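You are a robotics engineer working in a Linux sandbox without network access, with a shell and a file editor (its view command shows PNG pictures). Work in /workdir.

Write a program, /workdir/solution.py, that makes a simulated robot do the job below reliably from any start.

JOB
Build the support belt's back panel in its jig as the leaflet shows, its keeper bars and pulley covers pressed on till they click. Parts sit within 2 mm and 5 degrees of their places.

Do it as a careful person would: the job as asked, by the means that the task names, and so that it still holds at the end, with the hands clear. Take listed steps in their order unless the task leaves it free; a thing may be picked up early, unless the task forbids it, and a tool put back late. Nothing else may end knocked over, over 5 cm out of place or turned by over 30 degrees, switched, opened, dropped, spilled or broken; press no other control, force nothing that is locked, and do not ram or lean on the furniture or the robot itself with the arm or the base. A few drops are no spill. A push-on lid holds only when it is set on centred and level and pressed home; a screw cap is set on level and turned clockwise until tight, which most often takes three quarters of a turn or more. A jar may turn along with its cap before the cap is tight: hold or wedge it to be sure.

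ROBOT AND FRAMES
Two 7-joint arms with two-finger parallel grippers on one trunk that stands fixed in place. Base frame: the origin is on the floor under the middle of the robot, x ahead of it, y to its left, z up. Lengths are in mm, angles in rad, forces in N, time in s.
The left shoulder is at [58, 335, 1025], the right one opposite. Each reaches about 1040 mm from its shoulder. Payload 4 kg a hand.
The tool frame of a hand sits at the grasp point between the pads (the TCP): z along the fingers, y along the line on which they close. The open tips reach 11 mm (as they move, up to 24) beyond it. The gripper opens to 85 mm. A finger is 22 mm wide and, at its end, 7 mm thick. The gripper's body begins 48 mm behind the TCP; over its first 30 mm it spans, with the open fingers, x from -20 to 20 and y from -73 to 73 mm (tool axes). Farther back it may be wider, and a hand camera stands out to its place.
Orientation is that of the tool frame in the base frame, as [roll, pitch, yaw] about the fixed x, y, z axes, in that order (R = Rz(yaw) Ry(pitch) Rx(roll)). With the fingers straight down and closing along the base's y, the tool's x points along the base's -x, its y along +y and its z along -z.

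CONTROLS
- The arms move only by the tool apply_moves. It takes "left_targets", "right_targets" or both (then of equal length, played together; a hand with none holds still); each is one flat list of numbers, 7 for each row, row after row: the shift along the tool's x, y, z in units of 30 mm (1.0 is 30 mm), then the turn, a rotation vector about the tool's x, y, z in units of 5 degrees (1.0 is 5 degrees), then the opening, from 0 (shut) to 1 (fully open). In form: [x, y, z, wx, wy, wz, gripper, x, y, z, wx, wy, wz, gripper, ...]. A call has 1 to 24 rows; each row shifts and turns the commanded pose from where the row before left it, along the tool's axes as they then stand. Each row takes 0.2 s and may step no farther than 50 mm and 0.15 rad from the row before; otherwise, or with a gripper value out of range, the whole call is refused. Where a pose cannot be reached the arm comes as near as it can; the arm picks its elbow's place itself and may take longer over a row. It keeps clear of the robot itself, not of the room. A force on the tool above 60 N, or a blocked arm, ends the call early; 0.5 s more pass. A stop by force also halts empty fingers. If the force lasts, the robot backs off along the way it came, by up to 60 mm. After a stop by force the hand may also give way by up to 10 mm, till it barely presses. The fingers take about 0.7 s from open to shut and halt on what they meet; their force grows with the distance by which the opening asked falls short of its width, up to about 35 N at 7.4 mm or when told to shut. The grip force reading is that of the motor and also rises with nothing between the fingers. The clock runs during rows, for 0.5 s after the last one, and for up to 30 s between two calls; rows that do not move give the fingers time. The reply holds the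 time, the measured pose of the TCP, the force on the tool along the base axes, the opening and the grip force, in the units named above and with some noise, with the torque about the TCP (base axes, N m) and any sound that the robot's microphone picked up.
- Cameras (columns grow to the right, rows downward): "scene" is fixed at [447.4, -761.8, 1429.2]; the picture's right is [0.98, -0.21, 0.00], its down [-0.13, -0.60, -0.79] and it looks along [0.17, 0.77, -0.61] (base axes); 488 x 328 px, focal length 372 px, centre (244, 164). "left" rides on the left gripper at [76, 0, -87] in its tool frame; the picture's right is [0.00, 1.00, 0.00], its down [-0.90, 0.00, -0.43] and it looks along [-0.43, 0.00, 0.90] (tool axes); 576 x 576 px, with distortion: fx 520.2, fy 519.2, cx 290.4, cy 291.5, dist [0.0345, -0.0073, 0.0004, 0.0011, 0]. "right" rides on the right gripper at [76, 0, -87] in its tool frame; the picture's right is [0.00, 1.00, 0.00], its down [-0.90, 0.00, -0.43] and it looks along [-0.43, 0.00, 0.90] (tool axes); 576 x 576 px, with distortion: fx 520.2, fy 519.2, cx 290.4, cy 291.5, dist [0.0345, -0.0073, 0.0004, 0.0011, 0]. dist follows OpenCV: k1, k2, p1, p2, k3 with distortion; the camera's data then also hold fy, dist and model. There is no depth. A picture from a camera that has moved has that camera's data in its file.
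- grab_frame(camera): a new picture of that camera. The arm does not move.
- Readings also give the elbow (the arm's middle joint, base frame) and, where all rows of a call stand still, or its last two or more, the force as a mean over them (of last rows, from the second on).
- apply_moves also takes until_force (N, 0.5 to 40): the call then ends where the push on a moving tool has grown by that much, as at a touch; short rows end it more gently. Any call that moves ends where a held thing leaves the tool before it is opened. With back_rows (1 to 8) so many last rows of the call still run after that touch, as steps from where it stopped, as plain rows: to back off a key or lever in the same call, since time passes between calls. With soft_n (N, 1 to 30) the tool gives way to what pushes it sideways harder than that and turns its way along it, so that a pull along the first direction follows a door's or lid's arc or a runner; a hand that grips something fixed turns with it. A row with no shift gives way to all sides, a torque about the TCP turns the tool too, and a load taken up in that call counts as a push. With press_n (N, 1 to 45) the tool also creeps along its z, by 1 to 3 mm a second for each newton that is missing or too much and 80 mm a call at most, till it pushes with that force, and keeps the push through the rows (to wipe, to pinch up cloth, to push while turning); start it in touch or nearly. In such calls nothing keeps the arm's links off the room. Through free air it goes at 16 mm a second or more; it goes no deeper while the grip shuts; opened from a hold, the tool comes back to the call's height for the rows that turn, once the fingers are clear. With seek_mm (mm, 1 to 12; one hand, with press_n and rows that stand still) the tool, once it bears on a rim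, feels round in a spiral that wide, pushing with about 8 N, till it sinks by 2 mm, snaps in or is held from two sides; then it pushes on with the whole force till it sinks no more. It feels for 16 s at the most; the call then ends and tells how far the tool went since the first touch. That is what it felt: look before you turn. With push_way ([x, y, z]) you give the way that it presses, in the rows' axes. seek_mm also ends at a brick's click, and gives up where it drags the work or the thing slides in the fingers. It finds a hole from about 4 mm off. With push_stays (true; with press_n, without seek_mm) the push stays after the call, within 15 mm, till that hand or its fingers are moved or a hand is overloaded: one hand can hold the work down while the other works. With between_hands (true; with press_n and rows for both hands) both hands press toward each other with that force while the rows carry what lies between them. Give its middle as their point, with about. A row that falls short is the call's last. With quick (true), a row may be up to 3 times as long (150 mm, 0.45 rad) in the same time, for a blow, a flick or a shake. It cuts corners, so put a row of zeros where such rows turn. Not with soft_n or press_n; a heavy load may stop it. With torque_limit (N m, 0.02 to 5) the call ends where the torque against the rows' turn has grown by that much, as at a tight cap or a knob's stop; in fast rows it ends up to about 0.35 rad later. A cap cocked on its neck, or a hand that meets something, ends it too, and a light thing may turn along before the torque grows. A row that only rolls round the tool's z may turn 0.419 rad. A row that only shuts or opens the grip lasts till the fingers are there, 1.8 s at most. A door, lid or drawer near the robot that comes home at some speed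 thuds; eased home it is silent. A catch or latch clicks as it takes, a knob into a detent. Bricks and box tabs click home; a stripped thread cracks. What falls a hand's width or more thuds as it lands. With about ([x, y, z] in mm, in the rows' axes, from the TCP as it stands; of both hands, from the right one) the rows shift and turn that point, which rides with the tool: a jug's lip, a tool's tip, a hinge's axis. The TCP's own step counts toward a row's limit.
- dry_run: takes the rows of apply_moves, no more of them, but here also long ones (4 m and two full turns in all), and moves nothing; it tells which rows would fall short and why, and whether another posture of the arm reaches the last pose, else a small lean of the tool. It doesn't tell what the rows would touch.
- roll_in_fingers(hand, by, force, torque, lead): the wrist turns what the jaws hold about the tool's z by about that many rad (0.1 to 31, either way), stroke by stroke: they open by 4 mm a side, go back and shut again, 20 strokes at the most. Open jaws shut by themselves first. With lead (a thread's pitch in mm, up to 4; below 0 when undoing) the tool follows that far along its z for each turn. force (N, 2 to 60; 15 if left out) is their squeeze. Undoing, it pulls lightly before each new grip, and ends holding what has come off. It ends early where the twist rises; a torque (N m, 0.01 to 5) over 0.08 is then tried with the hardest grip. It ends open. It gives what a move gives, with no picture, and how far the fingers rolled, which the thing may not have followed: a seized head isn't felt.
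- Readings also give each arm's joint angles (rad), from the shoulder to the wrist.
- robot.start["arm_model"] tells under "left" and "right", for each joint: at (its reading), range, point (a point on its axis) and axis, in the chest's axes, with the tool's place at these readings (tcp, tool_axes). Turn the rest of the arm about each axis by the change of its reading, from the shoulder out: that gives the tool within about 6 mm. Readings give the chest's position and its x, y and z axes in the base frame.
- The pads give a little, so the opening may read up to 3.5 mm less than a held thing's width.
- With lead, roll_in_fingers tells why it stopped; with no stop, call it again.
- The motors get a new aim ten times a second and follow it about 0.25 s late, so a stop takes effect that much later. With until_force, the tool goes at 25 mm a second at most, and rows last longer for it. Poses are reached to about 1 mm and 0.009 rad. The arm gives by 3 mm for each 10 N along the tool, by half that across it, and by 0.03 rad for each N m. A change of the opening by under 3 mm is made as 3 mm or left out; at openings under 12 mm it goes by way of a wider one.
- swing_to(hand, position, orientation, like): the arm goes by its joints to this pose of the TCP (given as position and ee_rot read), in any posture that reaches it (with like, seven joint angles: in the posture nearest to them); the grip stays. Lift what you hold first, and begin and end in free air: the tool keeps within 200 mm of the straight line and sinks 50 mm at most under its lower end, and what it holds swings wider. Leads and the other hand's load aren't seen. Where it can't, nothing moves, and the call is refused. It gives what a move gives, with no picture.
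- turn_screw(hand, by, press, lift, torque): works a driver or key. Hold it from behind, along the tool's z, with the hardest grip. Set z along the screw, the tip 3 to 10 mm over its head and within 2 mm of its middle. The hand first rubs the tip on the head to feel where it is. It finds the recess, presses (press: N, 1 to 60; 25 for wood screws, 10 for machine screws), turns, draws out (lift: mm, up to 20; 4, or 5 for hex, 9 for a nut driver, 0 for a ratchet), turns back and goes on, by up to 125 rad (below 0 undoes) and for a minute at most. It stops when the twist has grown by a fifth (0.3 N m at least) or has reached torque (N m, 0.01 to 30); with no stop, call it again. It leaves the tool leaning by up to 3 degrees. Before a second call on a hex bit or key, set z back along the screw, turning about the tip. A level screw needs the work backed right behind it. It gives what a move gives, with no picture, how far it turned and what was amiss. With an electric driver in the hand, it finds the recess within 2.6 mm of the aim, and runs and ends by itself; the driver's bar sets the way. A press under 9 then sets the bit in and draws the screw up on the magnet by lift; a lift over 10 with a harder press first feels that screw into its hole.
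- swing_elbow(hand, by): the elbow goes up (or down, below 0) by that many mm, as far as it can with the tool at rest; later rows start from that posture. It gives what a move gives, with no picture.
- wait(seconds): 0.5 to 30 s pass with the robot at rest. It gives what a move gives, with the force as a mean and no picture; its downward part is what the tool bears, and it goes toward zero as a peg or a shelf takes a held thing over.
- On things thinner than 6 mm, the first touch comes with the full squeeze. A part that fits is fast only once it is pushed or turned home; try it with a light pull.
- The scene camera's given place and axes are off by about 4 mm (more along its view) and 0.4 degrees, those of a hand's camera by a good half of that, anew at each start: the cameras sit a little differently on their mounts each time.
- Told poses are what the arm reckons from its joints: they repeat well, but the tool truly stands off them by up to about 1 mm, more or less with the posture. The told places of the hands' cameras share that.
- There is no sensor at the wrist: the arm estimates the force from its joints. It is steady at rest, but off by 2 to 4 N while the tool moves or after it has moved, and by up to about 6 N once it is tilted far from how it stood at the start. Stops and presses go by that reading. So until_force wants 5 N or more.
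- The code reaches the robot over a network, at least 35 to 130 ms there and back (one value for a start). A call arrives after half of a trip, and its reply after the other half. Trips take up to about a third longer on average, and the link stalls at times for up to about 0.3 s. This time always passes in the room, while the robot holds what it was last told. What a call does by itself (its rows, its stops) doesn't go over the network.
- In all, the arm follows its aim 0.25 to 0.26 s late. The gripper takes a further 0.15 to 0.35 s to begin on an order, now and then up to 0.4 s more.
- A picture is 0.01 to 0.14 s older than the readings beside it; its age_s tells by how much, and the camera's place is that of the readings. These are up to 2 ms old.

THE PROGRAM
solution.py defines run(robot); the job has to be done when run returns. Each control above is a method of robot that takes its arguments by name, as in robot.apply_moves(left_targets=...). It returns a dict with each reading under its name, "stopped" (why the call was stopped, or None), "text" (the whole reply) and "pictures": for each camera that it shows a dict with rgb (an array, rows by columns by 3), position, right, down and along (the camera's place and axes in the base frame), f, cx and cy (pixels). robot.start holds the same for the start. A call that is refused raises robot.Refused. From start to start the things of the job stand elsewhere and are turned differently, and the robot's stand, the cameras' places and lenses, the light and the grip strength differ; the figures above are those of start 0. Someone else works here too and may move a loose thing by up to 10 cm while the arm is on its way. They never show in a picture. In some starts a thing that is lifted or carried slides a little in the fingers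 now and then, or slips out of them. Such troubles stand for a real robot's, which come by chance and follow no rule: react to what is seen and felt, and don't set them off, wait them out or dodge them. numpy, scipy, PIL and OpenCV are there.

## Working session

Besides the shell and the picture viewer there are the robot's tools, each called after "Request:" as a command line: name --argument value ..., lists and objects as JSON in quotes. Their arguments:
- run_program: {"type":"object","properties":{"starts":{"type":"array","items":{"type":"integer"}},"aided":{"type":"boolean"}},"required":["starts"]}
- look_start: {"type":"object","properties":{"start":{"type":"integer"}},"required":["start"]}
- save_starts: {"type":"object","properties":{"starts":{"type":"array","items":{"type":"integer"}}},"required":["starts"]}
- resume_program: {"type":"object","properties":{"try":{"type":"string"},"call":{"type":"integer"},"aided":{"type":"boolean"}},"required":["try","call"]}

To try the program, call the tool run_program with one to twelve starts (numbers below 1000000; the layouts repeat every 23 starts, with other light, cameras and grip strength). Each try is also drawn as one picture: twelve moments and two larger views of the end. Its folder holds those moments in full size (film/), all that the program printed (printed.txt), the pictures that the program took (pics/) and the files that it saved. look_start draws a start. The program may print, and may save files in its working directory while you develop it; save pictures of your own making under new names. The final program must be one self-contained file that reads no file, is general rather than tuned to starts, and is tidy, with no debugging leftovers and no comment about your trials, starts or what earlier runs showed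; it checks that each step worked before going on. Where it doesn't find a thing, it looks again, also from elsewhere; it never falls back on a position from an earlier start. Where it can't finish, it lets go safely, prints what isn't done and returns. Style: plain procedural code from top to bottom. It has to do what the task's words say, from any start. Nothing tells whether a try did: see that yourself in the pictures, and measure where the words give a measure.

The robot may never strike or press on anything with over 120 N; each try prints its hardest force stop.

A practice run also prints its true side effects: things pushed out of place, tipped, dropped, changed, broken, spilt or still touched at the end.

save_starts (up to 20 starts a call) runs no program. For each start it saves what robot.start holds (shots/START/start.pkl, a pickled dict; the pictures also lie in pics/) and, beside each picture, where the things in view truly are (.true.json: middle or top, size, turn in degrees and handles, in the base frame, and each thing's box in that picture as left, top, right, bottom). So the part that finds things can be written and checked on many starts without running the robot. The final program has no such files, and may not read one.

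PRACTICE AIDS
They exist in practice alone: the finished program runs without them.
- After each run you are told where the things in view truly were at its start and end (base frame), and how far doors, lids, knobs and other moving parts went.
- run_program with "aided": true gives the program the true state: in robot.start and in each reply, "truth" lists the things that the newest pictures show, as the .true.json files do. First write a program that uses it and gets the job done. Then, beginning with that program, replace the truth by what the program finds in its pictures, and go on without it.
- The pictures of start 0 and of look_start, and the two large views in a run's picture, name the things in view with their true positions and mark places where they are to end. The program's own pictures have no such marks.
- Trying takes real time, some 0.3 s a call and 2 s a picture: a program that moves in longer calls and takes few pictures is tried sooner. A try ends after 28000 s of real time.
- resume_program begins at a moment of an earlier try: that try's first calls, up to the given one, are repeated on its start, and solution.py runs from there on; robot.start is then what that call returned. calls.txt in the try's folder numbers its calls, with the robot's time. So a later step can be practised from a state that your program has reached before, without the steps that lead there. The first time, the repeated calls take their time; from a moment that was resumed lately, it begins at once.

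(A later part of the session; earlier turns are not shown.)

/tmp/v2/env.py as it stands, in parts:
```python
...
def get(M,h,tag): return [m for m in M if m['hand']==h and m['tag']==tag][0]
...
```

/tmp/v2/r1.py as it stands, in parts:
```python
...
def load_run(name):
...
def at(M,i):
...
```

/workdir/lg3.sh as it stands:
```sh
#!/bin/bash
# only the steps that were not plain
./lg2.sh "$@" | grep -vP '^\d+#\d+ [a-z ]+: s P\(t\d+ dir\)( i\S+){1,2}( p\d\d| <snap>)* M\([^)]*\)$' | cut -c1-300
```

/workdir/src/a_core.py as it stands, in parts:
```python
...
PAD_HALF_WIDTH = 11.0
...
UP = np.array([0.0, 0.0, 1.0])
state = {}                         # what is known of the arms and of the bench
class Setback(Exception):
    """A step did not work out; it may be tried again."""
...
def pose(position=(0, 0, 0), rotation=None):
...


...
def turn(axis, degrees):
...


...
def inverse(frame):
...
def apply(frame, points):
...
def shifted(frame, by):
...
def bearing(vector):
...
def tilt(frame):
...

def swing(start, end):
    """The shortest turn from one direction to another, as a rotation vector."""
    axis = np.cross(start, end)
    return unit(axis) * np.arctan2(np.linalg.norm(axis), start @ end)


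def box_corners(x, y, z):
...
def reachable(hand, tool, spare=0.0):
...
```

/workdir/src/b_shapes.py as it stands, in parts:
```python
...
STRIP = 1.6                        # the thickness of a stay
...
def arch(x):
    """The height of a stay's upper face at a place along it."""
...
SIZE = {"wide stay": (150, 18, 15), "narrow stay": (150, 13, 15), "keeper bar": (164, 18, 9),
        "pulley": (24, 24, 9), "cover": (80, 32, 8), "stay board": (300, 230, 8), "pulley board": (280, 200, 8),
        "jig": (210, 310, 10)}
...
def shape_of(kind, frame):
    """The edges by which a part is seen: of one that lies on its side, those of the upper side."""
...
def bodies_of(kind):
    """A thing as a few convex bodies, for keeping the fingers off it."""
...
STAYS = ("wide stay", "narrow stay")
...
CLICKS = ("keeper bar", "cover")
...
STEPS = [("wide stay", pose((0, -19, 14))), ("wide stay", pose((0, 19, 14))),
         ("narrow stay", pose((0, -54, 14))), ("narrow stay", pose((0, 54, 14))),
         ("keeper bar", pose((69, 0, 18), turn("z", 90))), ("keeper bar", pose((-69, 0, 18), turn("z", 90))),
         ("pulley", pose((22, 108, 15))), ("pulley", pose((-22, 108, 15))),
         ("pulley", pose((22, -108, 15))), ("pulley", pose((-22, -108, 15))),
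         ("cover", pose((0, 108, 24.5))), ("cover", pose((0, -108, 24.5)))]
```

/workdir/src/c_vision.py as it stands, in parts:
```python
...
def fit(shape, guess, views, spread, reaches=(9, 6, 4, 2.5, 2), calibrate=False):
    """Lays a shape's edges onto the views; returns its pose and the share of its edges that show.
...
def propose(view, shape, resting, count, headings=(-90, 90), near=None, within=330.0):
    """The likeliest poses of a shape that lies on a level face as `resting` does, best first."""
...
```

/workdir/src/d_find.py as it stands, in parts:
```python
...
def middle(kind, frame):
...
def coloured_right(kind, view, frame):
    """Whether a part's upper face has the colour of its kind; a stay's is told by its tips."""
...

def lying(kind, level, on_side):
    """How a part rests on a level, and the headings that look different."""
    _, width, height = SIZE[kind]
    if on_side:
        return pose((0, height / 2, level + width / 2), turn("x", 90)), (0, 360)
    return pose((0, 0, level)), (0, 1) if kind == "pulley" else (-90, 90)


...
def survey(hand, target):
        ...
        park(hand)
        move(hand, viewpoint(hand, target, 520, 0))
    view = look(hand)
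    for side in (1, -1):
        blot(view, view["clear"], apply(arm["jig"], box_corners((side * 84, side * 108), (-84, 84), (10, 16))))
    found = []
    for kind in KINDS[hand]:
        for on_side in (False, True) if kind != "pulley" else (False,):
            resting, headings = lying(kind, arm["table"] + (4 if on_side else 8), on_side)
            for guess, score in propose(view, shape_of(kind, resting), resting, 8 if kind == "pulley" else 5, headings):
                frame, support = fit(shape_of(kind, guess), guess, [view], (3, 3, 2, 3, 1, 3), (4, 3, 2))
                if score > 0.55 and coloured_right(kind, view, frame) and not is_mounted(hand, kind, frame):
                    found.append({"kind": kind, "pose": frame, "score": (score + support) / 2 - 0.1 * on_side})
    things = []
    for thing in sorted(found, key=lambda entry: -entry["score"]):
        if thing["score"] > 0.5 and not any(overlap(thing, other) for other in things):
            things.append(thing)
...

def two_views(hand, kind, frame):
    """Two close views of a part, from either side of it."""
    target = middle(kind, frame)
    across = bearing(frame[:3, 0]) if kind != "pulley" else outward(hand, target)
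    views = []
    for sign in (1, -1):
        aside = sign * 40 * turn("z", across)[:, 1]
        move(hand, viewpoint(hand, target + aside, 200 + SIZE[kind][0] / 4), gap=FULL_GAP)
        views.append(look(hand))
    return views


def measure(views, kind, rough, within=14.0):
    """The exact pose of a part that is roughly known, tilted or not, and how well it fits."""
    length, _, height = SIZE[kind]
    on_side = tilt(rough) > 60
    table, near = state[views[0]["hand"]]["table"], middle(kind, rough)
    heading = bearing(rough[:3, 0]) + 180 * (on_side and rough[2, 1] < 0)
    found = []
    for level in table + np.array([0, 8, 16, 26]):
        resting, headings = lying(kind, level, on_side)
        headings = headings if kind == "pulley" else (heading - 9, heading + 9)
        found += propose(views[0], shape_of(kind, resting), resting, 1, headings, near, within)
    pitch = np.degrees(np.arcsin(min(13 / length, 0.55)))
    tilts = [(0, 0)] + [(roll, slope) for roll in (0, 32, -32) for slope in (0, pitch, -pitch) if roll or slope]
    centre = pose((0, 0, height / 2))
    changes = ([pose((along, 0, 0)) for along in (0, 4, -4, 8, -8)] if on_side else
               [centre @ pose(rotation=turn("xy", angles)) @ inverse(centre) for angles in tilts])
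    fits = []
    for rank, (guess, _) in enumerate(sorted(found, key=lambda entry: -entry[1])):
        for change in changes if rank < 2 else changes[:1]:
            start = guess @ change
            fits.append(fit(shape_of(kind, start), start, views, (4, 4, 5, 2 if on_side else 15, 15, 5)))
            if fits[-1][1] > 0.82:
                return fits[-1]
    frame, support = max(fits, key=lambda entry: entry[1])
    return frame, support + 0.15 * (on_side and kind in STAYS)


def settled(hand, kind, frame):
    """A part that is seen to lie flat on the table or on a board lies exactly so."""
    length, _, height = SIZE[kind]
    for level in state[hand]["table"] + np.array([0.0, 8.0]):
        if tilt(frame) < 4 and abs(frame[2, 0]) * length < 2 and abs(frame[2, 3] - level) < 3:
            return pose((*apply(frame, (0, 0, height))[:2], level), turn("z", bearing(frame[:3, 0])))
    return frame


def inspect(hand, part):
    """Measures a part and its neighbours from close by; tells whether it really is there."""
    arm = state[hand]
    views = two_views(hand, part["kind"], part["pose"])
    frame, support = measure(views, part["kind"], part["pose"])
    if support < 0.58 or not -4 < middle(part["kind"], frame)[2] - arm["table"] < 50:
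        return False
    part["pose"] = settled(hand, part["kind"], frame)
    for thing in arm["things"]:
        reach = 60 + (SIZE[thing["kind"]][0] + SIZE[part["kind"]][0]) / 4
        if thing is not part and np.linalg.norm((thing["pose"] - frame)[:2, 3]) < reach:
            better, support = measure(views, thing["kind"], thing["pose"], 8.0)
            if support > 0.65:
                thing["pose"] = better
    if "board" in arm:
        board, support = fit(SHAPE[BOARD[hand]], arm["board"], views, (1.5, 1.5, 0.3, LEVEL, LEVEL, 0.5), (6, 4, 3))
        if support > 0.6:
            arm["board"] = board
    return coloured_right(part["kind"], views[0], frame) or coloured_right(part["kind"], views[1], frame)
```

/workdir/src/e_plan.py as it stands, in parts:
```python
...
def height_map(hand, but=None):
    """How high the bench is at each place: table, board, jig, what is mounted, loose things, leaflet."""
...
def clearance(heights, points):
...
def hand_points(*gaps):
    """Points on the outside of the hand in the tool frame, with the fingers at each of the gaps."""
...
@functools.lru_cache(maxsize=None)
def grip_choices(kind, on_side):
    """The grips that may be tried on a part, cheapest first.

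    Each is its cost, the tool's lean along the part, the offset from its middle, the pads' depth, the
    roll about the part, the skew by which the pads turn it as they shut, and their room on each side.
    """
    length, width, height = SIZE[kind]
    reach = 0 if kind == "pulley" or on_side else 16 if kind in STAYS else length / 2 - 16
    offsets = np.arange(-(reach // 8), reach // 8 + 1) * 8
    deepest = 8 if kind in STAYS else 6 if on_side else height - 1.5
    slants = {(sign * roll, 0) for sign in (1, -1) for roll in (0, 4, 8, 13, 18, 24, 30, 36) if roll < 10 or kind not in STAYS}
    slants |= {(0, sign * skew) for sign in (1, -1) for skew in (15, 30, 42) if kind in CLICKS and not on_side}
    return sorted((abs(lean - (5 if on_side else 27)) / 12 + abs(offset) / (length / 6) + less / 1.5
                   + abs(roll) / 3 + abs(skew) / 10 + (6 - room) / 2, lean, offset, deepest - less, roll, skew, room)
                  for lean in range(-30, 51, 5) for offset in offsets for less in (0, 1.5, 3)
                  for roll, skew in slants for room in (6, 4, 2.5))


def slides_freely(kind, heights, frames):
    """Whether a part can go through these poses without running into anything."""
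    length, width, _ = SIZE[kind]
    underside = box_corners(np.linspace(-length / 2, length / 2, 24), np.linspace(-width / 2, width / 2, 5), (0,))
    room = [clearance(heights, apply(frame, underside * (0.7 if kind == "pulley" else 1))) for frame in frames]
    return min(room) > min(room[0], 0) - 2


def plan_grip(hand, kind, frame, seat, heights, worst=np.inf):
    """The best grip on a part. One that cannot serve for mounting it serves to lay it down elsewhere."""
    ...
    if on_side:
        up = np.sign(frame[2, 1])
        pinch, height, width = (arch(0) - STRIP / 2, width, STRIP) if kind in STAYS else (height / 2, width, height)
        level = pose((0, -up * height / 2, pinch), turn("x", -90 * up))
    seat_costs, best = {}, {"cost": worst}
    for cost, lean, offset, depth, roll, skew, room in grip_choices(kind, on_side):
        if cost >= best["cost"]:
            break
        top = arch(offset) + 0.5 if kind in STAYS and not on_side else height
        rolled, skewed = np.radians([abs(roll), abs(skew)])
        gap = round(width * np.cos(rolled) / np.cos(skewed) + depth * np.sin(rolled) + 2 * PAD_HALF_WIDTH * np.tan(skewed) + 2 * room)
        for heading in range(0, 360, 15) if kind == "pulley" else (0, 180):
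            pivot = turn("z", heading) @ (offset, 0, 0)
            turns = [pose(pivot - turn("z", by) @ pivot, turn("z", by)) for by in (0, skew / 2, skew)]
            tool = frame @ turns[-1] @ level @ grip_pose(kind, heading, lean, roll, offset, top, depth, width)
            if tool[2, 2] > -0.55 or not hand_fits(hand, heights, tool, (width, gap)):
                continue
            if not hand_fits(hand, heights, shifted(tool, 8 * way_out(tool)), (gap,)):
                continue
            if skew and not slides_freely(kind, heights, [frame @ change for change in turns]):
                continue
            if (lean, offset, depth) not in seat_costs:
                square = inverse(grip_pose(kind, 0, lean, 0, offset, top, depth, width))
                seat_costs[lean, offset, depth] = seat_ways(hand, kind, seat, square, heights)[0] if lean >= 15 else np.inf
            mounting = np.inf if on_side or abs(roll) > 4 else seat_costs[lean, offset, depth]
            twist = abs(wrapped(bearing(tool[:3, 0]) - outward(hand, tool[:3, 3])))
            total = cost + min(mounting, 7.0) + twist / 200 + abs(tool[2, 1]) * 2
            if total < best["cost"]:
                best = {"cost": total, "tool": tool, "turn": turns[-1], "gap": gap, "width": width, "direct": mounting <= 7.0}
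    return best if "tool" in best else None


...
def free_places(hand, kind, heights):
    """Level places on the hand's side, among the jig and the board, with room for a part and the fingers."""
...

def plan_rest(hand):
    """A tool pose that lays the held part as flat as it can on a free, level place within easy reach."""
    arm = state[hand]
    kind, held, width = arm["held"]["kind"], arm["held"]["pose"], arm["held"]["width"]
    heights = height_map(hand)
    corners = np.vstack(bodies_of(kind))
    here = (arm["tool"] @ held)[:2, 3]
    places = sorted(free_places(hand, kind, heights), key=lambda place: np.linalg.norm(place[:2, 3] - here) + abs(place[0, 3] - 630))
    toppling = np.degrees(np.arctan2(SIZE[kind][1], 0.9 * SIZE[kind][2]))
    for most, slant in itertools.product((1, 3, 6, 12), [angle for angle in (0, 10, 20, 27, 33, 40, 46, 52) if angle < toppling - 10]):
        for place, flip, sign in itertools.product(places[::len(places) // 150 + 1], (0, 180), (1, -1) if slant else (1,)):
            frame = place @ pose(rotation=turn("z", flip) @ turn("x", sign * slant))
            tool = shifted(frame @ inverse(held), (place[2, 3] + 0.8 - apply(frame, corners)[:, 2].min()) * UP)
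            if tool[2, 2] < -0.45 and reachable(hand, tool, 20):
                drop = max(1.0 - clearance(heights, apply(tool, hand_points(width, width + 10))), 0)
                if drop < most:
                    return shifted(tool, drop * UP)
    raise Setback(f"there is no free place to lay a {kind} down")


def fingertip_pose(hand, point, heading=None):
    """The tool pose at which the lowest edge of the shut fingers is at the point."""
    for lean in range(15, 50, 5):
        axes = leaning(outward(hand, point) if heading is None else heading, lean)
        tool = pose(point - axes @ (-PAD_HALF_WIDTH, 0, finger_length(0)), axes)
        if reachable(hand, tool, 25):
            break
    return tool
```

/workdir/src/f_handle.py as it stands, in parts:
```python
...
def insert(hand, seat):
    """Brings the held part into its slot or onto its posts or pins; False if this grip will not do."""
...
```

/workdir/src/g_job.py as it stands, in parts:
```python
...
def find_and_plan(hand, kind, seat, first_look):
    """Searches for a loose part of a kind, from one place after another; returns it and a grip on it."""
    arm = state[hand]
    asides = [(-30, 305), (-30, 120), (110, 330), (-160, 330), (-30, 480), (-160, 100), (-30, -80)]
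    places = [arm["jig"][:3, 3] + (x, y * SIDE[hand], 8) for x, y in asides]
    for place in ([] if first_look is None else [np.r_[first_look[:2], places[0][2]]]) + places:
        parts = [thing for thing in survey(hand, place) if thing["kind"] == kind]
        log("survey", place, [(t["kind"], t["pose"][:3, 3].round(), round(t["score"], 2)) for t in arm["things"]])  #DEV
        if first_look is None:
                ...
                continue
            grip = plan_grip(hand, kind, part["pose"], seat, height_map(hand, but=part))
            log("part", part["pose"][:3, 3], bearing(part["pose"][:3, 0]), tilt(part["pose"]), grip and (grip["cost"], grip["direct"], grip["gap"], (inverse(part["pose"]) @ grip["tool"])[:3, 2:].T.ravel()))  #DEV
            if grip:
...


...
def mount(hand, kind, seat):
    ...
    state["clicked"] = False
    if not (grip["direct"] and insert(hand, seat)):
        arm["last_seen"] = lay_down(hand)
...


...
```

```bash
cd /workdir && grep -h -A4 " part " runs/02[0-4]_*/log.txt | python3 -c "
import sys,re,numpy as np
L=sys.stdin.read().split('\n')
for i,l in enumerate(L):
    m=re.search(r' part \[(.*?)\] (\S+) (\S+) \((\S+) (\w+) (\d+) \[(.*?)\]',l)
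    if not m: continue
    v=np.array(m.group(7).split(),float)
    if float(m.group(4))>4:
        g=[x for x in L[i+1:i+5] if 'gripped' in x]
        print(m.group(1),m.group(2),m.group(3),'cost',m.group(4),m.group(5),'gap',m.group(6),v,g and g[0][12:60])
"; ./lg3.sh runs/024_start{5,12,15,16,17,18,19,20,21,22} 2>&1 | cut -c1-250 | head -70
```

```text
790.71 355.47 747.66 79.92 0.00 cost 7.05 True gap 30 [ 0.57 -0.   -0.82 -8.1   0.   27.56] ripped 18.00 [ 0.33 -0.76  0.18] [-0.5  1.2  0.1
630.59   8.26 739.66 -84.86 0.00 cost 6.93 True gap 30 [ 0.57 -0.   -0.82 -8.1   0.   27.56] ripped 18.00 [ 0.05 -0.15  0.38] [ 3.4 -0.5  2.9
630.56   7.4  739.66 -90.00 0.00 cost 6.53 True gap 30 [ 0.5  -0.   -0.87 -6.    0.   27.88] ripped 18.00 [ 0.13 -0.54  0.96] [3.1 2.2 2.5]
630.81   7.12 739.66 -90.05 0.00 cost 6.53 True gap 30 [ 0.5  -0.   -0.87 -6.    0.   27.88] ripped 18.00 [-0.15 -0.33  0.36] [1.7 0.8 2.3]
631.13   8.2  739.66 -90.31 0.00 cost 6.53 True gap 30 [ 0.5  -0.   -0.87 -6.    0.   27.88] gripped 18.00 [ 0.2  -0.27  0.36] [0.9 0.8 2.6]
631.42   8.34 739.66 -90.08 0.00 cost 6.53 True gap 30 [ 0.5  -0.   -0.87 -6.    0.   27.88] gripped 18.00 [ 0.16 -0.56  0.66] [2.  0.7 3.1]
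630.59   8.31 739.66 -89.92 0.00 cost 6.53 True gap 30 [ 0.5  -0.   -0.87 -6.    0.   27.88] gripped 18.00 [ 0.35  0.3  -0.64] [1.4 2.4 4.1]
630.86   7.68 739.66 -89.69 0.00 cost 6.53 True gap 30 [ 0.5  -0.   -0.87 -6.    0.   27.88] gripped 18.00 [ 0.44 -0.59  0.86] [0.6 0.8 3.1]
630.39   7.74 739.66 -90.15 0.00 cost 6.53 True gap 30 [ 0.5  -0.   -0.87 -6.    0.   27.88] gripped 18.00 [ 0.12 -0.33  0.66] [1.7 0.9 1.8]
695.11 101.76 747.57 1.12 89.99 cost 7.11 False gap 14 [ 0.09 -1.   -0.   -0.35 24.84 13.7 ] ripped 4.80 [ 0.29 -0.01 -0.01] [-1.3 -1.1 -0.2]
740.17 233.43 747.63 -86.90 0.00 cost 5.40 True gap 30 [ 0.57 -0.   -0.82 -8.1  -0.   27.56] ripped 18.00 [0.42 0.23 0.9 ] [-0.1  0.9  3.1]
 547.86 -315.23  747.15 -0.01 37.45 cost 4.87 True gap 32 [-0.21  0.37 -0.91  3.91 -6.78 30.78] ripped 0.00 [-0.35 -0.61  3.13] [-2.6 -1.6  6.9]
 547.87 -311.89  746.34 0.40 34.72 cost 11.35 False gap 36 [-0.42  0.   -0.91  7.82  0.   27.78] ripped 21.90 [ 0.24 -0.54  0.37] [-0.7 -1.9  1.5
757.73 269.47 747.75 -84.24 0.00 cost 4.19 True gap 30 [ 0.5  -0.   -0.87 -6.    0.   27.88] ripped 17.90 [-0.2  -0.67  0.66] [-1.3  0.3  0.8
842.06 306.31 747.34 -66.15 9.95 cost 7.42 True gap 56 [  0.53   0.47  -0.71 -40.99  -8.1   26.33] []
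904.13 291.92 739.75 -63.18 0.00 cost 13.96 False gap 30 [  0.64   0.11  -0.76 -26.14  -2.88  29.8 ] ripped 17.90 [-0.13 -0.26  1.25] [0.4 0.  1. ]
 816.36 -309.73  747.35 -63.86 0.00 cost 4.30 True gap 40 [  0.64  -0.    -0.77 -33.61   0.    26.42] gripped 31.90 [0.41 0.4  0.53] [-1.8 -1.2  1.7]
681.1   67.26 763.39 -168.58 90.33 cost 8.01 False gap 21 [ 0.09 -1.   -0.   -0.36 25.05  4.5 ] ripped 8.80 [ 0.28 -0.43  0.28] [0.8 1.2 0.6]
592.15  15.83 749.08 89.92 89.45 cost 8.32 False gap 17 [-0.09 -1.   -0.    0.36 25.05  4.5 ] ripped 8.80 [ 0.15 -0.77  0.23] [ 0.7  0.3 -0.4]
601.71  17.21 749.42 -90.06 90.95 cost 9.08 False gap 14 [ 0.09 -1.   -0.   -0.36 25.05  4.5 ] ripped 8.80 [0.78 0.23 0.61] [0.2 0.2 2.3]
586.64  56.68 739.94 -90.90 0.00 cost 4.73 True gap 30 [ 0.57 -0.   -0.82 -8.1   0.   29.06] ripped 18.00 [-0.07 -0.19  0.19] [-0.3  0.1 -0.7
838.94 342.08 739.94 -90.30 0.00 cost 11.36 True gap 38 [  0.66   0.38  -0.64 -68.1   -6.99  28.43] ripped 0.00 [0.7  1.08 3.43] [-2.2  1.4  3.4]
847.65 339.04 739.94 -75.39 0.00 cost 4.20 True gap 37 [ 0.55  0.15 -0.82 32.18 -2.1  27.56] ripped 18.80 [0.32 0.04 1.69] [-1.1  0.9  2.5]
535.19 231.54 744.6  -87.79 40.78 cost 18.16 False gap 30 [ 0.42 -0.37 -0.83 -3.85  9.09 28.71] ripped 19.20 [0.12 0.36 0.33] [-0.3  1.3  0.7]
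627.53 230.15 747.55 60.25 0.00 cost 5.36 True gap 30 [ 0.57 -0.   -0.82 -8.1  -0.   27.56] ripped 17.90 [-0.16  0.47 -0.21] [-0.2 -0.5  2.2
663.21  10.44 762.75 -162.68 90.43 cost 7.24 False gap 21 [-0.09 -1.   -0.    0.36 25.05  4.5 ] ripped 9.30 [ 0.12 -0.14 -0.25] [-0.7  0.5  1.5]
596.02 -25.54 748.67 -90.43 90.61 cost 7.30 False gap 21 [ 0.09 -1.   -0.   -0.36 25.05  4.5 ] ripped 9.00 [ 0.6  -1.17 -0.36] [0.  0.1 1.7]
632.2  115.89 756.63 -0.56 90.40 cost 7.12 False gap 21 [ 0.09 -1.   -0.   -0.36 25.05  4.5 ] ripped 9.00 [-0.02 -0.41 -0.35] [-0.1  1.   1.5]
632.11 106.39 756.74 179.15 89.43 cost 7.12 False gap 21 [-0.09 -1.   -0.    0.36 25.05  4.5 ] ripped 9.00 [-0.03 -0.17  0.07] [0.6 0.8 1.6]
642.01 152.82 756.47 150.12 89.49 cost 7.08 False gap 21 [-0.09 -1.   -0.    0.36 25.05  4.5 ] ripped 9.00 [ 0.09 -0.26  0.54] [0.3 0.1 1.6]
633.78 161.13 756.45 149.84 89.75 cost 7.08 False gap 21 [-0.09 -1.   -0.    0.36 25.05  4.5 ] ripped 9.00 [-0.19 -0.42 -0.22] [0.9 0.2 1.4]
632.77 153.34 756.45 149.83 89.42 cost 7.09 False gap 21 [-0.09 -1.   -0.    0.36 25.05  4.5 ] ripped 9.00 [0.14 0.25 0.46] [0.2 0.6 1.8]
790.68 355.73 747.76 79.71 0.00 cost 7.05 True gap 30 [ 0.57 -0.   -0.82 -8.1   0.   27.56] ripped 18.00 [ 1.2  -0.09 -0.42] [ 1.  -0.5  1.7
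630.08   9.57 739.76 -89.93 0.00 cost 6.96 True gap 30 [ 0.57 -0.   -0.82 -8.1   0.   27.56] ripped 18.00 [0.27 0.2  0.08] [1.2 2.1 2. ]
866.2  398.06 747.49 87.19 17.68 cost 24.58 False gap 29 [ 0.42 -0.53 -0.73 60.15 12.95 25.94] ripped 0.00 [ 1.14 -0.1   2.88] [0.6 1.9 1.9]
876.9  397.25 745.96 77.39 7.28 cost 6.18 True gap 45 [ 0.56 -0.32 -0.77 31.22  5.07 27.04] ripped 18.90 [ 0.47 -0.08  1.91] [0.4 2.4 2.6]
742.41 239.99 747.35 -80.65 0.00 cost 5.37 True gap 30 [ 0.57 -0.   -0.82 -8.1   0.   27.56] ripped 18.10 [0.26 0.13 0.29] [-1.1 -2.1  0.4]
535.35 230.96 744.7  -87.79 40.88 cost 18.17 False gap 30 [ 0.42 -0.37 -0.83 -3.85  9.09 28.71] ripped 19.20 [ 0.46 -0.3  -0.06] [-0.8  0.8  1. 
624.59 228.13 747.56 60.86 0.00 cost 4.98 True gap 30 [  0.64  -0.    -0.77 -10.14   0.    27.04] ripped 17.90 [ 0.62 -0.85  1.09] [-0.1 -1.1  2.7
 547.05 -295.41  745.62 -89.11 24.84 cost 4.83 True gap 44 [-0.42 -0.06 -0.9   3.5   1.56 30.2 ] gripped 32.00 [ 0.47 -0.13 -0.38] [ 1.  -0.8 -0.
720.82  -0.73 756.53 -0.48 20.52 cost 5.12 True gap 18 [ 0.42  0.06 -0.9  -3.88 -1.51 35.01] ripped 13.10 [ 0.73 -0.12 -0.25] [-1.5 -0.3 -1.3
773.66 357.77 747.86 -88.00 0.00 cost 5.28 True gap 37 [-0.55  0.15 -0.82  7.82 -2.1  27.56] ripped 17.90 [ 0.29 -0.27  0.08] [-0.7 -1.1  0.2
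815.59 258.52 747.86 88.31 0.00 cost 5.21 True gap 45 [ 0.37 -0.21 -0.91 36.67  1.92 28.  ] ripped 0.00 [ 1.53 -1.39  7.04] [-1.5 -2.3  7.9]
655.88 115.71 746.16 174.66 89.85 cost 12.01 False gap 14 [-0.09 -0.99  0.14  0.35 26.1  10.71] ripped 4.80 [-0.06 -0.13  0.32] [0.6 0.9 3.1]
757.06 215.25 747.86 -90.38 0.00 cost 5.03 True gap 30 [  0.64  -0.    -0.77 -10.14   0.    27.04] ripped 17.90 [-0.12  0.28  0.5 ] [ 0.4 -0.1  0.3
744.72 223.42 747.26 -86.26 0.00 cost 5.01 True gap 30 [  0.64  -0.    -0.77 -10.14   0.    27.04] ripped 18.10 [ 0.22 -0.19  0.3 ] [ 1.3 -0.4  0.2
822.39 256.42 747.75 88.74 0.00 cost 5.30 True gap 45 [ 0.43 -0.25 -0.87 34.81  3.   27.88] ripped 0.00 [ 1.45 -2.11  6.66] [ 1.  -1.3 -0.1]
722.84 421.82 746.21 1.81 36.77 cost 11.42 True gap 23 [ 7.700e-01  4.000e-02 -6.400e-01 -6.997e+01 -1.300e+00  2.837e+01] ripped 18.00 [ 0.2  -0.28  0.03] [-0.2 -1.1 -1.9
748.29 190.59 748.06 89.07 0.00 cost 5.02 True gap 30 [-0.64  0.   -0.77 10.14  0.   27.04] ripped 17.90 [0.52 0.16 0.4 ] [-0.6 -1.3  1.9]
Traceback (most recent call last):
  File "<stdin>", line 2, in <module>
FileNotFoundError: [Errno 2] No such file or directory: '/workdir/runs/runs/024_start5/log.txt'
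Traceback (most recent call last):
  File "<stdin>", line 2, in <module>
FileNotFoundError: [Errno 2] No such file or directory: '/workdir/runs/runs/024_start12/log.txt'
Traceback (most recent call last):
  File "<stdin>", line 2, in <module>
FileNotFoundError: [Errno 2] No such file or directory: '/workdir/runs/runs/024_start15/log.txt'
Traceback (most recent call last):
  File "<stdin>", line 2, in <module>
FileNotFoundError: [Errno 2] No such file or directory: '/workdir/runs/runs/024_start16/log.txt'
Traceback (most recent call last):
  File "<stdin>", line 2, in <module>
FileNotFoundError: [Errno 2] No such file or directory: '/workdir/runs/runs/024_start17/log.txt'
Traceback (most recent call last):
  File "<stdin>", line 2, in <module>
FileNotFoundError: [Errno 2] No such file or directory: '/workdir/runs/runs/024_start18/log.txt'
Traceback (most recent call last):
  File "<stdin>", line 2, in <module>
FileNotFoundError: [Errno 2] No such file or directory: '/workdir/runs/runs/024_start19/log.txt'
Traceback (most recent call last):
  File "<stdin>", line 2, in <module>
FileNotFoundError: [Errno 2] No such file or directory: '/workdir/runs/runs/024_start20/log.txt'
Traceback (most recent call last):
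  File "<stdin>", line 2, in <module>
FileNotFoundError: [Errno 2] No such file or directory: '/workdir/runs/runs/024_start21/log.txt'
Traceback (most recent call last):
  File "<stdin>", line 2, in <module>
FileNotFoundError: [Errno 2] No such file or directory: '/workdir/runs/runs/024_start22/log.txt'
## runs/024_start5
## runs/024_start12
## runs/024_start15
## runs/024_start16
## runs/024_start17
## runs/024_start18
## runs/024_start19
## runs/024_start20
## runs/024_start21
## runs/024_start22
```

```bash
cd /workdir && cat lg3.sh; ./lg3.sh 024_start{5,12,15,16,17,18,19,20,21,22} 2>&1 | cut -c1-200 | head -70; grep -A8 UNWIND runs/024_start5/log.txt | head -12 | cut -c1-200
```

```text
#!/bin/bash
# only the steps that were not plain
./lg2.sh "$@" | grep -vP '^\d+#\d+ [a-z ]+: s P\(t\d+ dir\)( i\S+){1,2}( p\d\d| <snap>)* M\([^)]*\)$' | cut -c1-300
## 024_start5
UNWIND#0
79#12 wide stay: UNWIND#12 s P(t0 dir) i-0.6 M(-0.3 0.1 0.2|0.5 s0.90)
419#81 pulley: s P(t0 dir) i14.9 i14.4 i-0.1 M(0.6 -0.1 0.9|1.0 s0.76)
534#108 cover: s P(t0 dir) i1.5 p22 <snap> p34 M(0.1 -0.0 1.2|1.5 s0.80) | end  578.7 
## 024_start12
273#54 keeper bar: s P(t0 dir) [#58 the keeper bar is not between the fingers] s P(t0 dir) i1.8 <snap> p22 M(0.1 0.1 1.2|1.3 s0.85)
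540#111 cover: s P(t0 dir) i1.1 <snap> p22 M(0.1 -0.0 1.2|1.6 s0.80) | end  583.0 
## 024_start15
112#21 wide stay: s P(t0 dir) i1.4 i3.2 i4.2 i3.7 i1.2 M(-0.3 -0.2 -0.5|0.7 s0.94)
237#49 keeper bar: s P(t0 dir) i5.6 i5.6 i5.5 i5.1 p22 <snap> p34 M(0.3 -0.1 1.4|1.5 s0.88)
542#111 cover: s P(t0 dir) i1.8 <snap> p22 M(0.1 -0.1 1.3|1.4 s0.77) | end  584.4 
## 024_start16
108#20 wide stay: s P(t0 dir) [#24 the wide stay no longer lies where it did] s P(t0 dir) i-0.1 M(0.5 -0.2 -0.5|0.7 s0.94)
374#75 pulley: UNWIND#75 s P(t0 dir) i0.0 M(0.5 0.0 0.2|0.4 s0.77)
423#83 pulley: s P(t0 dir) [#87 the pulley is not between the fingers] s P(t0 dir) i-0.3 M(0.4 -0.1 0.7|0.9 s0.79)
475#95 pulley: s P(t0 dir) i14.8 i14.7 i15.4 i15.2 i0.0 M(0.6 -0.1 0.1|0.4 s0.76)
521#107 cover: s P(t0 dir) i4.4 i4.1 i4.1 i4.2 i3.7 p22 <snap> p34 M(0.1 0.1 1.3|1.5 s0.82)
582#120 cover: s P(t0 dir) i1.3 <snap> p22 M(0.1 -0.1 1.1|1.4 s0.79) | end  625.5 
## 024_start17
500#103 cover: s P(t0 dir) i1.3 <snap> p22 M(0.1 -0.0 1.2|1.5 s0.82) | end  543.0 
## 024_start18
511#106 cover: s P(t0 dir) i1.5 p22 <snap> p34 M(0.2 -0.1 1.2|1.4 s0.88) | end  557.1 
## 024_start19
261#54 keeper bar: s P(t0 dir) [#58 the keeper bar is not between the fingers] s P(t0 dir) i2.7 p22 <snap> p34 M(0.3 0.1 1.2|1.6 s0.81)
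413#84 pulley: s P(t0 dir) i14.0 i14.6 i-0.3 M(0.5 -0.3 0.2|0.4 s0.78)
452#94 pulley: s P(t0 dir) i14.9 i14.9 i-0.2 M(0.6 -0.3 0.2|0.5 s0.76)
532#113 cover: s P(t0 dir) i1.2 <snap> p22 M(0.1 -0.0 1.1|1.3 s0.84) | end  574.4 
## 024_start20
217#45 keeper bar: s P(t0 dir) i5.5 i5.2 i9.1 i4.8 <snap> p22 M(-0.1 0.1 1.9|1.9 s0.81)
280#57 keeper bar: s P(t8 dir) SLID#63 i2.0 <snap> p22 M(0.0 0.2 1.0|1.2 s0.82)
369#74 pulley: UNWIND#74 s P(t0 dir) i-0.3 M(0.0 0.4 1.1|1.4 s0.81)
484#99 cover: s P(t0 dir) [#104 the cover is not between the fingers] s P(t0 dir) i1.9 <snap> p22 M(0.2 0.4 2.1|2.4 s0.72)
553#113 cover: s P(t0 dir) i5.1 i5.1 i1.6 p22 <snap> p34 M(0.1 0.1 1.5|2.2 s0.76) | end  602.8 
## 024_start21
UNWIND#6
78#12 wide stay: UNWIND#12 s P(t0 dir) i2.5 i0.3 M(0.1 -0.3 -0.1|1.0 s0.93)
132#21 wide stay: s P(t0 dir) i5.4 i5.6 i5.2 i2.9 i0.6 M(-0.3 0.6 -0.4|0.6 s0.93)
305#58 keeper bar: s P(t0 dir) i7.1 i6.9 i2.0 <snap> p22 M(0.4 0.0 1.1|1.2 s0.80)
545#112 cover: s P(t0 dir) i1.5 <snap> p22 M(0.0 0.1 1.2|1.9 s0.75) | end  588.6 
## 024_start22
142#28 narrow stay: s P(t0 dir) [#32 the narrow stay no longer lies where it did] s P(t0 dir) i-0.2 M(0.5 -0.1 1.0|1.4 s0.93)
336#66 pulley: s P(t0 dir) i14.8 i15.1 i-0.2 M(0.1 0.2 0.7|1.1 s0.76)
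519#110 cover: s P(t0 dir) i1.5 <snap> p22 M(0.1 -0.1 1.3|1.5 s0.80) | end  559.6 
   6.7 #0 UNWIND [ 2.05 -0.35  2.23  1.92  0.29  0.59  0.06]
   8.6 #0   hop [ 1.58 -0.23  1.8   1.92  0.16  0.59  0.18] [ 538.4  460.8 1062.9]
  10.4 #0   hop [ 1.14 -0.12  1.37  1.91  0.1   0.59  0.22] [ 533.4  457.8 1103.2]
  12.5 #0   hop [ 0.64  0.01  0.93  1.91 -0.05  0.59  0.36] [ 536.   451.8 1090.1]
  14.3 #0   hop [ 0.18  0.13  0.5   1.9  -0.17  0.6   0.46] [ 539.5  451.1 1038.5]
  16.3 #0   hop [-0.3   0.25  0.05  1.9  -0.28  0.6   0.55] [537.7 451.  979.2]
  40.4 #6 calibrate right [720.7   55.44 739.84] 0.90 [ 1.2  -2.12  1.35 -0.01  0.   -0.  ]
  45.5 #6   move right [725.2  27.6 780.1] off [0.57 0.06 7.33] stopped in row 8 (right hand): the force on the tool changed by as much as was asked; the 
  45.5 #6 touch 0.35 [ 1.3 -0.5  3.6]
--
  84.5 #12 UNWIND [-1.19  0.58 -1.28  1.87 -2.35 -0.76  2.73]
  86.5 #12   hop [-1.02  0.52 -1.03  1.87 -1.94 -0.5   2.3 ] [ 620.5  496.  1003.5]
```

```bash
cd /workdir && grep -n "tilt(" src/*.py | grep -v "#DEV" | cut -c1-170; cat dev/r1.py dev/mk.py; grep -n "" runs/024_start13/calls.txt | sed -n '168,200p' | cut -c1-120
```

```text
src/a_core.py:82:def tilt(frame):
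src/b_shapes.py:116:    if tilt(frame) < 60 or kind == "pulley":
src/d_find.py:70:    if tilt(frame) > 60:
src/d_find.py:154:    on_side = tilt(rough) > 60
src/d_find.py:182:        if tilt(frame) < 4 and abs(frame[2, 0]) * length < 2 and abs(frame[2, 3] - level) < 3:
src/e_plan.py:122:    on_side, level = tilt(frame) > 60, np.eye(4)
src/e_plan.py:160:    on_side = tilt(frame) > 60
src/g_job.py:17:            parts.sort(key=lambda part: (part["score"] < 0.62, tilt(part["pose"]) > 60, part["pose"][0, 3]))
from env import *
import pickle
def load_run(name):
    M=pickle.load(open(f'/workdir/runs/{name}/meta.pkl','rb'))
    if isinstance(M,tuple): M=M[0]
    state.clear(); state.update(left={},right={},done=[],clicked=False)
    return M
def at(M,i):
    m=M[i]; h=m['hand']; p=dict(m['pic'])
    if 'png' in p: p['rgb']=cv2.imdecode(p['png'],1)
    state[h].update(tool=m['tool'],gap=m['gap'],mount=m['mount'],mount_error=m['mount_error'],jig=m['jig'],table=m['table'],held=m['held'] and dict(m['held']),things=m['things'])
    if m.get('board') is not None: state[h]['board']=m['board']
    state['done']=STEPS[:m['done']]
    return make_view(h,p)
def save(name,ims,cols):
    h=max(i.shape[0] for i in ims); w=max(i.shape[1] for i in ims)
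    rows=(len(ims)+cols-1)//cols
    S=np.zeros((rows*h,cols*w,3),np.uint8)
    for k,i in enumerate(ims): S[k//cols*h:k//cols*h+i.shape[0],k%cols*w:k%cols*w+i.shape[1]]=i
    cv2.imwrite(name,S[...,::-1])
"""mk.py RUN PICINDEX BODYFILE: builds a solution that resumes with the state at that picture."""
import sys,pickle,glob,base64
import numpy as np
run,i,body=sys.argv[1],int(sys.argv[2]),sys.argv[3]
M=pickle.load(open(f'/workdir/runs/{run}/meta.pkl','rb'))
calls=[l.split() for l in open(f'/workdir/runs/{run}/calls.txt')]
grabs=[c for c in calls if c[-1]=='grab_frame']
print('call',grabs[i-len(M)])
S={'done':M[i]['done']}
def plain(v):
    if isinstance(v,np.ndarray): return ('A',v.tolist())
    if isinstance(v,dict): return {k:plain(x) for k,x in v.items()}
    if isinstance(v,list): return [plain(x) for x in v]
    if isinstance(v,np.generic): return v.item()
    return v
for h in ('left','right'):
    ms=[m for m in M[:i+1] if m['hand']==h]
    later=[m for m in M if m['hand']==h and m['table'] is not None]
    m=ms[-1] if ms and ms[-1]['table'] is not None else later[0] if later else dict(ms[-1],table=M[i]['table'],jig=M[i]['jig'])
    S[h]=plain({k:m[k] for k in ('held','jig','table','mount','mount_error','things','board') if m[k] is not None})
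src=''.join(open(f).read() for f in sorted(glob.glob('/workdir/src/*.py')))
src+=f'''
SAVED={S!r}
def unplain(v):
    if isinstance(v,tuple): return np.array(v[1])
    if isinstance(v,dict): return {{k:unplain(x) for k,x in v.items()}}
    if isinstance(v,list): return [unplain(x) for x in v]
    return v
def restore(robot):
    start=dict(robot.start)
    state.clear(); state.update(robot=robot, left={{}}, right={{}}, clicked=False, done=list(STEPS[:SAVED['done']]))
    note(robot.start)
    for hand in SIDE:
        arm=state[hand]; arm.update(aim=arm["tool"].copy(), opening=arm['gap'], held=None, things=[])
        arm.update(unplain(SAVED[hand]))
        if arm['held']: arm['opening']=0
'''+open(body).read()+open('/workdir/dev/tail.py').read()
open('/workdir/solution.py','w').write(src)
168:168 276.1 s apply_moves
169:169 276.2 s grab_frame
170:170 283.8 s apply_moves
171:171 283.9 s grab_frame
172:172 285.1 s apply_moves
173:173 285.2 s grab_frame
174:174 289.0 s apply_moves
175:175 289.1 s grab_frame
176:176 296.9 s apply_moves
177:177 297.0 s grab_frame
178:178 303.9 s apply_moves
179:179 304.0 s grab_frame
180:180 305.2 s apply_moves
181:181 305.3 s grab_frame
182:182 308.7 s apply_moves
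183:183 308.8 s grab_frame
184:184 316.7 s apply_moves
185:185 316.8 s grab_frame
186:186 318.2 s apply_moves
187:187 318.3 s grab_frame
188:188 320.1 s apply_moves
189:189 321.5 s apply_moves
190:190 323.3 s apply_moves
191:191 323.4 s grab_frame
192:192 325.7 s apply_moves
193:193 325.8 s grab_frame
194:194 333.5 s apply_moves
195:195 333.6 s grab_frame
196:196 334.9 s apply_moves
197:197 334.9 s grab_frame
198:198 338.2 s apply_moves
199:199 338.3 s grab_frame
200:200 346.0 s apply_moves
```

```bash
cd /workdir && python3 - <<'E'
def sub(f,*pairs):
    s=open(f).read()
    for a,b in pairs:
        assert s.count(a)==1,(f,a,s.count(a))
        s=s.replace(a,b)
    open(f,'w').write(s)
sub('src/a_core.py',('''def swing(start, end):''','''def rolled_over(frame):
    """By how many degrees a part has rolled over: 0 if it is upright, 90 on its side, 180 on its back."""
    return 0 if tilt(frame) < 60 else 90 if tilt(frame) < 120 else 180


def swing(start, end):'''))
sub('src/b_shapes.py',('if tilt(frame) < 60 or kind == "pulley":','if rolled_over(frame) != 90 or kind == "pulley":'))
s=open('src/d_find.py').read()
old=s[s.index('def measure('):s.index('def settled(')]
new='''def measure(views, kind, rough, within=14.0):
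    """The exact pose of a part that is roughly known, tilted or not, and how well it fits."""
    length, _, height = SIZE[kind]
    on_side = rolled_over(rough) == 90
    table, near = state[views[0]["hand"]]["table"], middle(kind, rough)
    heading = bearing(rough[:3, 0]) + 180 * (on_side and rough[2, 1] < 0)
    pitch = np.degrees(np.arcsin(min(13 / length, 0.55)))
    tilts = [(0, 0)] + [(roll, slope) for roll in (0, 32, -32) for slope in (0, pitch, -pitch) if roll or slope]
    centre = pose((0, 0, height / 2))
    changes = ([pose((along, 0, 0)) for along in (0, 4, -4, 8, -8)] if on_side else
               [centre @ pose(rotation=turn("xy", angles)) @ inverse(centre) for angles in tilts])
    fits = []
    for roll in (90,) if on_side else (0, 180) if kind in STAYS else (0,):
        found = []
        for level in table + np.array([0, 8, 16, 26]):
            resting, headings = lying(kind, level, roll)
            headings = headings if kind == "pulley" else (heading - 9, heading + 9)
            found += propose(views[0], shape_of(kind, resting), resting, 1, headings, near, within)
        for rank, (guess, _) in enumerate(sorted(found, key=lambda entry: -entry[1])):
            for change in changes if rank < 2 else changes[:1]:
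                start = guess @ change
                fits.append(fit(shape_of(kind, start), start, views, (4, 4, 5, 2 if on_side else 15, 15, 5)))
                if fits[-1][1] > 0.82:
                    return fits[-1]
    frame, support = max(fits, key=lambda entry: entry[1])
    return frame, support + 0.15 * (on_side and kind in STAYS)


'''
sub('src/d_find.py',(old,new),
('''    if tilt(frame) > 60:
        spots = [(x, np.sign(frame[2, 1]) * width / 2, z / 2) for x, _, z in spots]''','''    if rolled_over(frame) == 90:
        spots = [(x, np.sign(frame[2, 1]) * width / 2, z / 2) for x, _, z in spots]'''),
('''def lying(kind, level, on_side):
    """How a part rests on a level, and the headings that look different."""
    _, width, height = SIZE[kind]
    if on_side:
        return pose((0, height / 2, level + width / 2), turn("x", 90)), (0, 360)
    return pose((0, 0, level)), (0, 1) if kind == "pulley" else (-90, 90)
''','''def lying(kind, level, roll):
    """How a part so rolled over rests on a level, and the headings that look different."""
    _, width, height = SIZE[kind]
    if roll == 90:
        return pose((0, height / 2, level + width / 2), turn("x", 90)), (0, 360)
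    return pose((0, 0, level + height * (roll == 180)), turn("x", roll)), (0, 1) if kind == "pulley" else (-90, 90)
'''),
('''            resting, headings = lying(kind, arm["table"] + (4 if on_side else 8), on_side)''','''            resting, headings = lying(kind, arm["table"] + (4 if on_side else 8), 90 * on_side)'''),
('''def two_views(''','''def uppermost(hand, part):
    """The loose thing that lies over a part, or else the part itself."""
    length, width, height = SIZE[part["kind"]]
    face = box_corners(np.linspace(-length / 2, length / 2, 40), np.linspace(-width / 2, width / 2, 5), (height,))
    if part["kind"] in STAYS:
        face[:, 2] = arch(face[:, 0])
    for thing in state[hand]["things"]:
        length, width, height = SIZE[thing["kind"]]
        x, y, z = apply(inverse(thing["pose"]) @ part["pose"], face).T
        beneath = (abs(x) < length / 2) & (abs(y) < width / 2 - 2) & (z < (arch(x) if thing["kind"] in STAYS else height) - 2)
        if thing is not part and thing.get("measured") and rolled_over(thing["pose"]) == 0 and beneath.sum() > 2:
            return thing
    return part


def two_views('''),
('''                thing["pose"] = better
''','''                thing.update(pose=better, measured=True)
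'''))
s=open('src/e_plan.py').read()
sub('src/e_plan.py',
('def grip_choices(kind, on_side):','def grip_choices(kind, over):'),
('''    """The grips that may be tried on a part, cheapest first.
''','''    """The grips that may be tried on a part that has rolled over by so much, cheapest first.
'''),
(s[s.index('    reach = 0 if kind == "pulley" or on_side'):s.index('def slides_freely')],
'''    reach = 0 if kind == "pulley" or over else 16 if kind in STAYS else length / 2 - 16
    offsets = (-32, 32, -40, 40) if over == 180 else np.arange(-(reach // 8), reach // 8 + 1) * 8
    deepest = 8 if kind in STAYS else 6 if over else height - 1.5
    slants = {(sign * roll, 0) for sign in (1, -1) for roll in (0, 4, 8, 13, 18, 24, 30, 36) if roll < 10 or kind not in STAYS}
    slants |= {(0, sign * skew) for sign in (1, -1) for skew in (15, 30, 42) if kind in CLICKS and not over}
    return sorted((abs(lean - (5 if over else 27)) / 12 + abs(offset) / (length / 6) + less / 1.5
                   + abs(roll) / 3 + abs(skew) / 10 + (6 - room) / 2, lean, offset, deepest - less, roll, skew, room)
                  for lean in range(-30, 51, 5) for offset in offsets for less in (0, 1.5, 3)
                  for roll, skew in slants for room in (6, 4, 2.5) if not rides_up(lean, skew, deepest - less))


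def rides_up(lean, skew, depth):
    """Whether a skew pad meets a bar with its sloping end so flatly that it climbs on the bar."""
    lean, skew = np.radians([abs(lean), abs(skew)])
    return 2 * PAD_HALF_WIDTH * np.sin(lean) > depth - 1.5 and np.sin(skew) > 0.62 * np.tan(lean)


'''),
('''    on_side, level = tilt(frame) > 60, np.eye(4)
    if on_side:
''','''    over, level = rolled_over(frame), np.eye(4)
    if over == 180:
        level = pose((0, 0, height), turn("x", 180))
    elif over:
'''),
('grip_choices(kind, on_side):','grip_choices(kind, over):'),
('''        top = arch(offset) + 0.5 if kind in STAYS and not on_side else height
''','''        top = height if kind not in STAYS or over == 90 else height + STRIP - arch(offset) if over else arch(offset) + 0.5
'''),
('mounting = np.inf if on_side or abs(roll) > 4','mounting = np.inf if over or abs(roll) > 4'),
('''    on_side = tilt(frame) > 60
    top = apply(frame, (0, np.sign(frame[2, 1]) * width / 2, height * 0.7) if on_side else (0, 0, height))
''','''    tops = {0: (0, 0, height), 90: (0, np.sign(frame[2, 1]) * width / 2, height * 0.7), 180: (0, 0, height - STRIP)}
    top = apply(frame, tops[rolled_over(frame)])
'''),
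(s[s.index('def plan_rest('):s.index('def fingertip_pose(')],
'''def plan_rest(hand):
    """A tool pose that lays the held part as flat as it can on a free, level place within easy reach.

    A stay that is on its back is laid on its side first.
    """
    arm = state[hand]
    kind, held, width = arm["held"]["kind"], arm["held"]["pose"], arm["held"]["width"]
    heights = height_map(hand)
    corners = np.vstack(bodies_of(kind))
    here = arm["tool"] @ held
    places = free_places(hand, kind, heights)
    places.sort(key=lambda place: np.linalg.norm((place - here)[:2, 3]) + abs(place[0, 3] - 630))
    toppling = np.degrees(np.arctan2(SIZE[kind][1], 0.9 * SIZE[kind][2]))
    slants = np.linspace(90, 170 - toppling, 4) if rolled_over(here) == 180 else np.linspace(0, toppling - 10, 6)
    for most, slant in itertools.product((1, 3, 6, 12, 20), slants):
        for place, flip, sign in itertools.product(places[::len(places) // 150 + 1], (0, 180), (1, -1) if slant else (1,)):
            frame = place @ pose(rotation=turn("z", flip) @ turn("x", sign * slant))
            tool = shifted(frame @ inverse(held), (place[2, 3] + 0.8 - apply(frame, corners)[:, 2].min()) * UP)
            if tool[2, 2] < -0.35 and reachable(hand, tool, 20):
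                drop = max(1.0 - clearance(heights, apply(tool, hand_points(width, width + 10))), 0)
                if drop < most:
                    return shifted(tool, drop * UP)
    raise Setback(f"there is no free place to lay a {kind} down")


'''))
sub('src/g_job.py',('tilt(part["pose"]) > 60','rolled_over(part["pose"])'),
('''            grip = plan_grip(hand, kind, part["pose"], seat, height_map(hand, but=part))
''','''            part = uppermost(hand, part)
            grip = plan_grip(hand, part["kind"], part["pose"], seat, height_map(hand, but=part))
'''),
('''    if not (grip["direct"] and insert(hand, seat)):''','''    if not (part["kind"] == kind and grip["direct"] and insert(hand, seat)):'''))
E
./build.sh; cd dev; cat > t20.py <<'E'
from r1 import *
M=load_run('024_start13')
for i in (33,45,48,51,54):
    vs=[at(M,i),at(M,i+1)]; a=state['left']
    for t in a['things']:
        if t['kind']!='narrow stay': continue
        t0=time.time(); f,s=measure(vs,t['kind'],t['pose']); print(i,t['pose'][:3,3],'->',middle(t['kind'],f),bearing(f[:3,0]),tilt(f),s,time.time()-t0, coloured_right(t['kind'],vs[0],f))
        t.update(pose=settled('left',t['kind'],f),measured=True)
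    for t in a['things']:
        if t['kind']!='narrow stay': continue
        print('  uppermost',t['pose'][:3,3],uppermost('left',t)['pose'][:3,3])
        t0=time.time(); g=plan_grip('left',t['kind'],t['pose'],STEPS[3][1],height_map('left',but=t))
        print('  grip',g and (g['cost'],g['gap'],g['direct'],(inverse(t['pose'])@g['tool'])[:3,2:].T.ravel()),time.time()-t0)
        if g and not g['direct']:
            a['tool']=g['tool']; a['held']=dict(kind=t['kind'],width=g['width'],pose=inverse(g['tool'])@t['pose']); keep=a['things']; a['things']=[x for x in keep if x is not t]
            t0=time.time(); r=plan_rest('left'); fr=r@a['held']['pose']; print('  rest',fr[:3,3],tilt(fr),r[:3,2],apply(fr,np.vstack(bodies_of(t['kind'])))[:,2].min(),time.time()-t0); a['things']=keep; a['held']=None
i=41
vs=[at(M,i),at(M,i+1)]; a=state['left']; t=[t for t in a['things'] if t['kind']=='narrow stay'][0]
f,s=measure(vs,t['kind'],t['pose']); t['pose']=f
g=plan_grip('left',t['kind'],t['pose'],STEPS[3][1],height_map('left',but=t))
a['tool']=g['tool']; a['held']=dict(kind=t['kind'],width=g['width'],pose=inverse(g['tool'])@t['pose']); a['things']=[x for x in a['things'] if x is not t]
t0=time.time(); r=plan_rest('left'); fr=r@a['held']['pose']; print('  rest',fr[:3,3],tilt(fr),r[:3,2],apply(fr,np.vstack(bodies_of(t['kind'])))[:,2].min(),time.time()-t0)
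E
python3 t20.py
```

```text
1551 solution.py
33 [651.29 142.32 747.91] -> [651.47 142.31 755.58] -6.760122531265468 0.04538786441254082 0.8500263484340519 0.3228309154510498 True
33 [616.62 170.99 747.55] -> [616.73 171.07 755.13] -23.957142197901952 0.6988575291047863 0.7041980457174369 1.2207062244415283 True
  uppermost [651.46 142.31 747.75] [651.46 142.31 747.75]
  grip (np.float64(2.667457015501279), 25, np.True_, array([ 0.42, -0.  , -0.91,  4.12,  0.  , 36.08])) 0.07631468772888184
  uppermost [616.67 171.01 747.75] [651.46 142.31 747.75]
  grip (np.float64(0.6572224441544154), 25, np.True_, array([  0.42,  -0.  ,  -0.91, -11.88,   0.  ,  33.08])) 0.00745844841003418
45 [658.92 129.   747.82] -> [659.24 129.47 746.42] -8.761335733996884 172.24527720411655 0.8309032626788815 0.955810546875 True
  uppermost [660.23 129.3  753.85] [660.23 129.3  753.85]
  grip (np.float64(9.65443107388182), 25, False, array([  0.09,   0.  ,   1.  , -40.37,   0.  , -14.06])) 0.6231286525726318
  rest [635.71 166.68 769.69] 126.08092418666068 [ 0.09 -0.81 -0.59] 755.6075817961561 0.6629223823547363
48 [657.57 128.91 747.91] -> [659.23 129.05 746.51] -8.764059848121095 172.00450875558042 0.8452229922873743 0.9544351100921631 True
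  uppermost [660.26 128.88 753.94] [660.26 128.88 753.94]
  grip (np.float64(9.655318156390946), 25, False, array([  0.09,   0.  ,   1.  , -40.37,   0.  , -14.06])) 0.6260147094726562
  rest [634.59 166.68 769.79] 126.08092418666068 [ 0.09 -0.81 -0.59] 755.697913827406 0.5615556240081787
51 [659.46 129.07 749.14] -> [659.36 129.27 746.28] -8.818698694816895 172.06369752072652 0.8434280696081433 0.9546434879302979 True
  uppermost [660.38 129.11 753.71] [660.38 129.11 753.71]
  grip (np.float64(10.068645118040271), 25, False, array([  0.17,   0.  ,   0.98, -40.75,   0.  , -14.74])) 0.684194803237915
  rest [634.59 166.68 769.79] 126.08092418666068 [ 0.17 -0.8  -0.58] 755.6997418839087 0.5852842330932617
54 [654.71 135.76 747.85] -> [659.36 128.89 746.46] -8.777769691511944 171.97381171168556 0.8224471039462269 0.9292733669281006 True
  uppermost [660.4  128.79 753.88] [660.4  128.79 753.88]
  grip (np.float64(9.66962220049389), 25, False, array([  0.09,   0.  ,   1.  , -40.37,  -0.  , -14.06])) 0.6118090152740479
  rest [634.54 166.68 769.83] 126.08092418666064 [ 0.09 -0.81 -0.59] 755.7465588469373 0.5510513782501221
  rest [627.19 214.68 755.95] 33.919075813339354 [ 0.17  0.89 -0.43] 752.3249812726493 0.34545373916625977
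```

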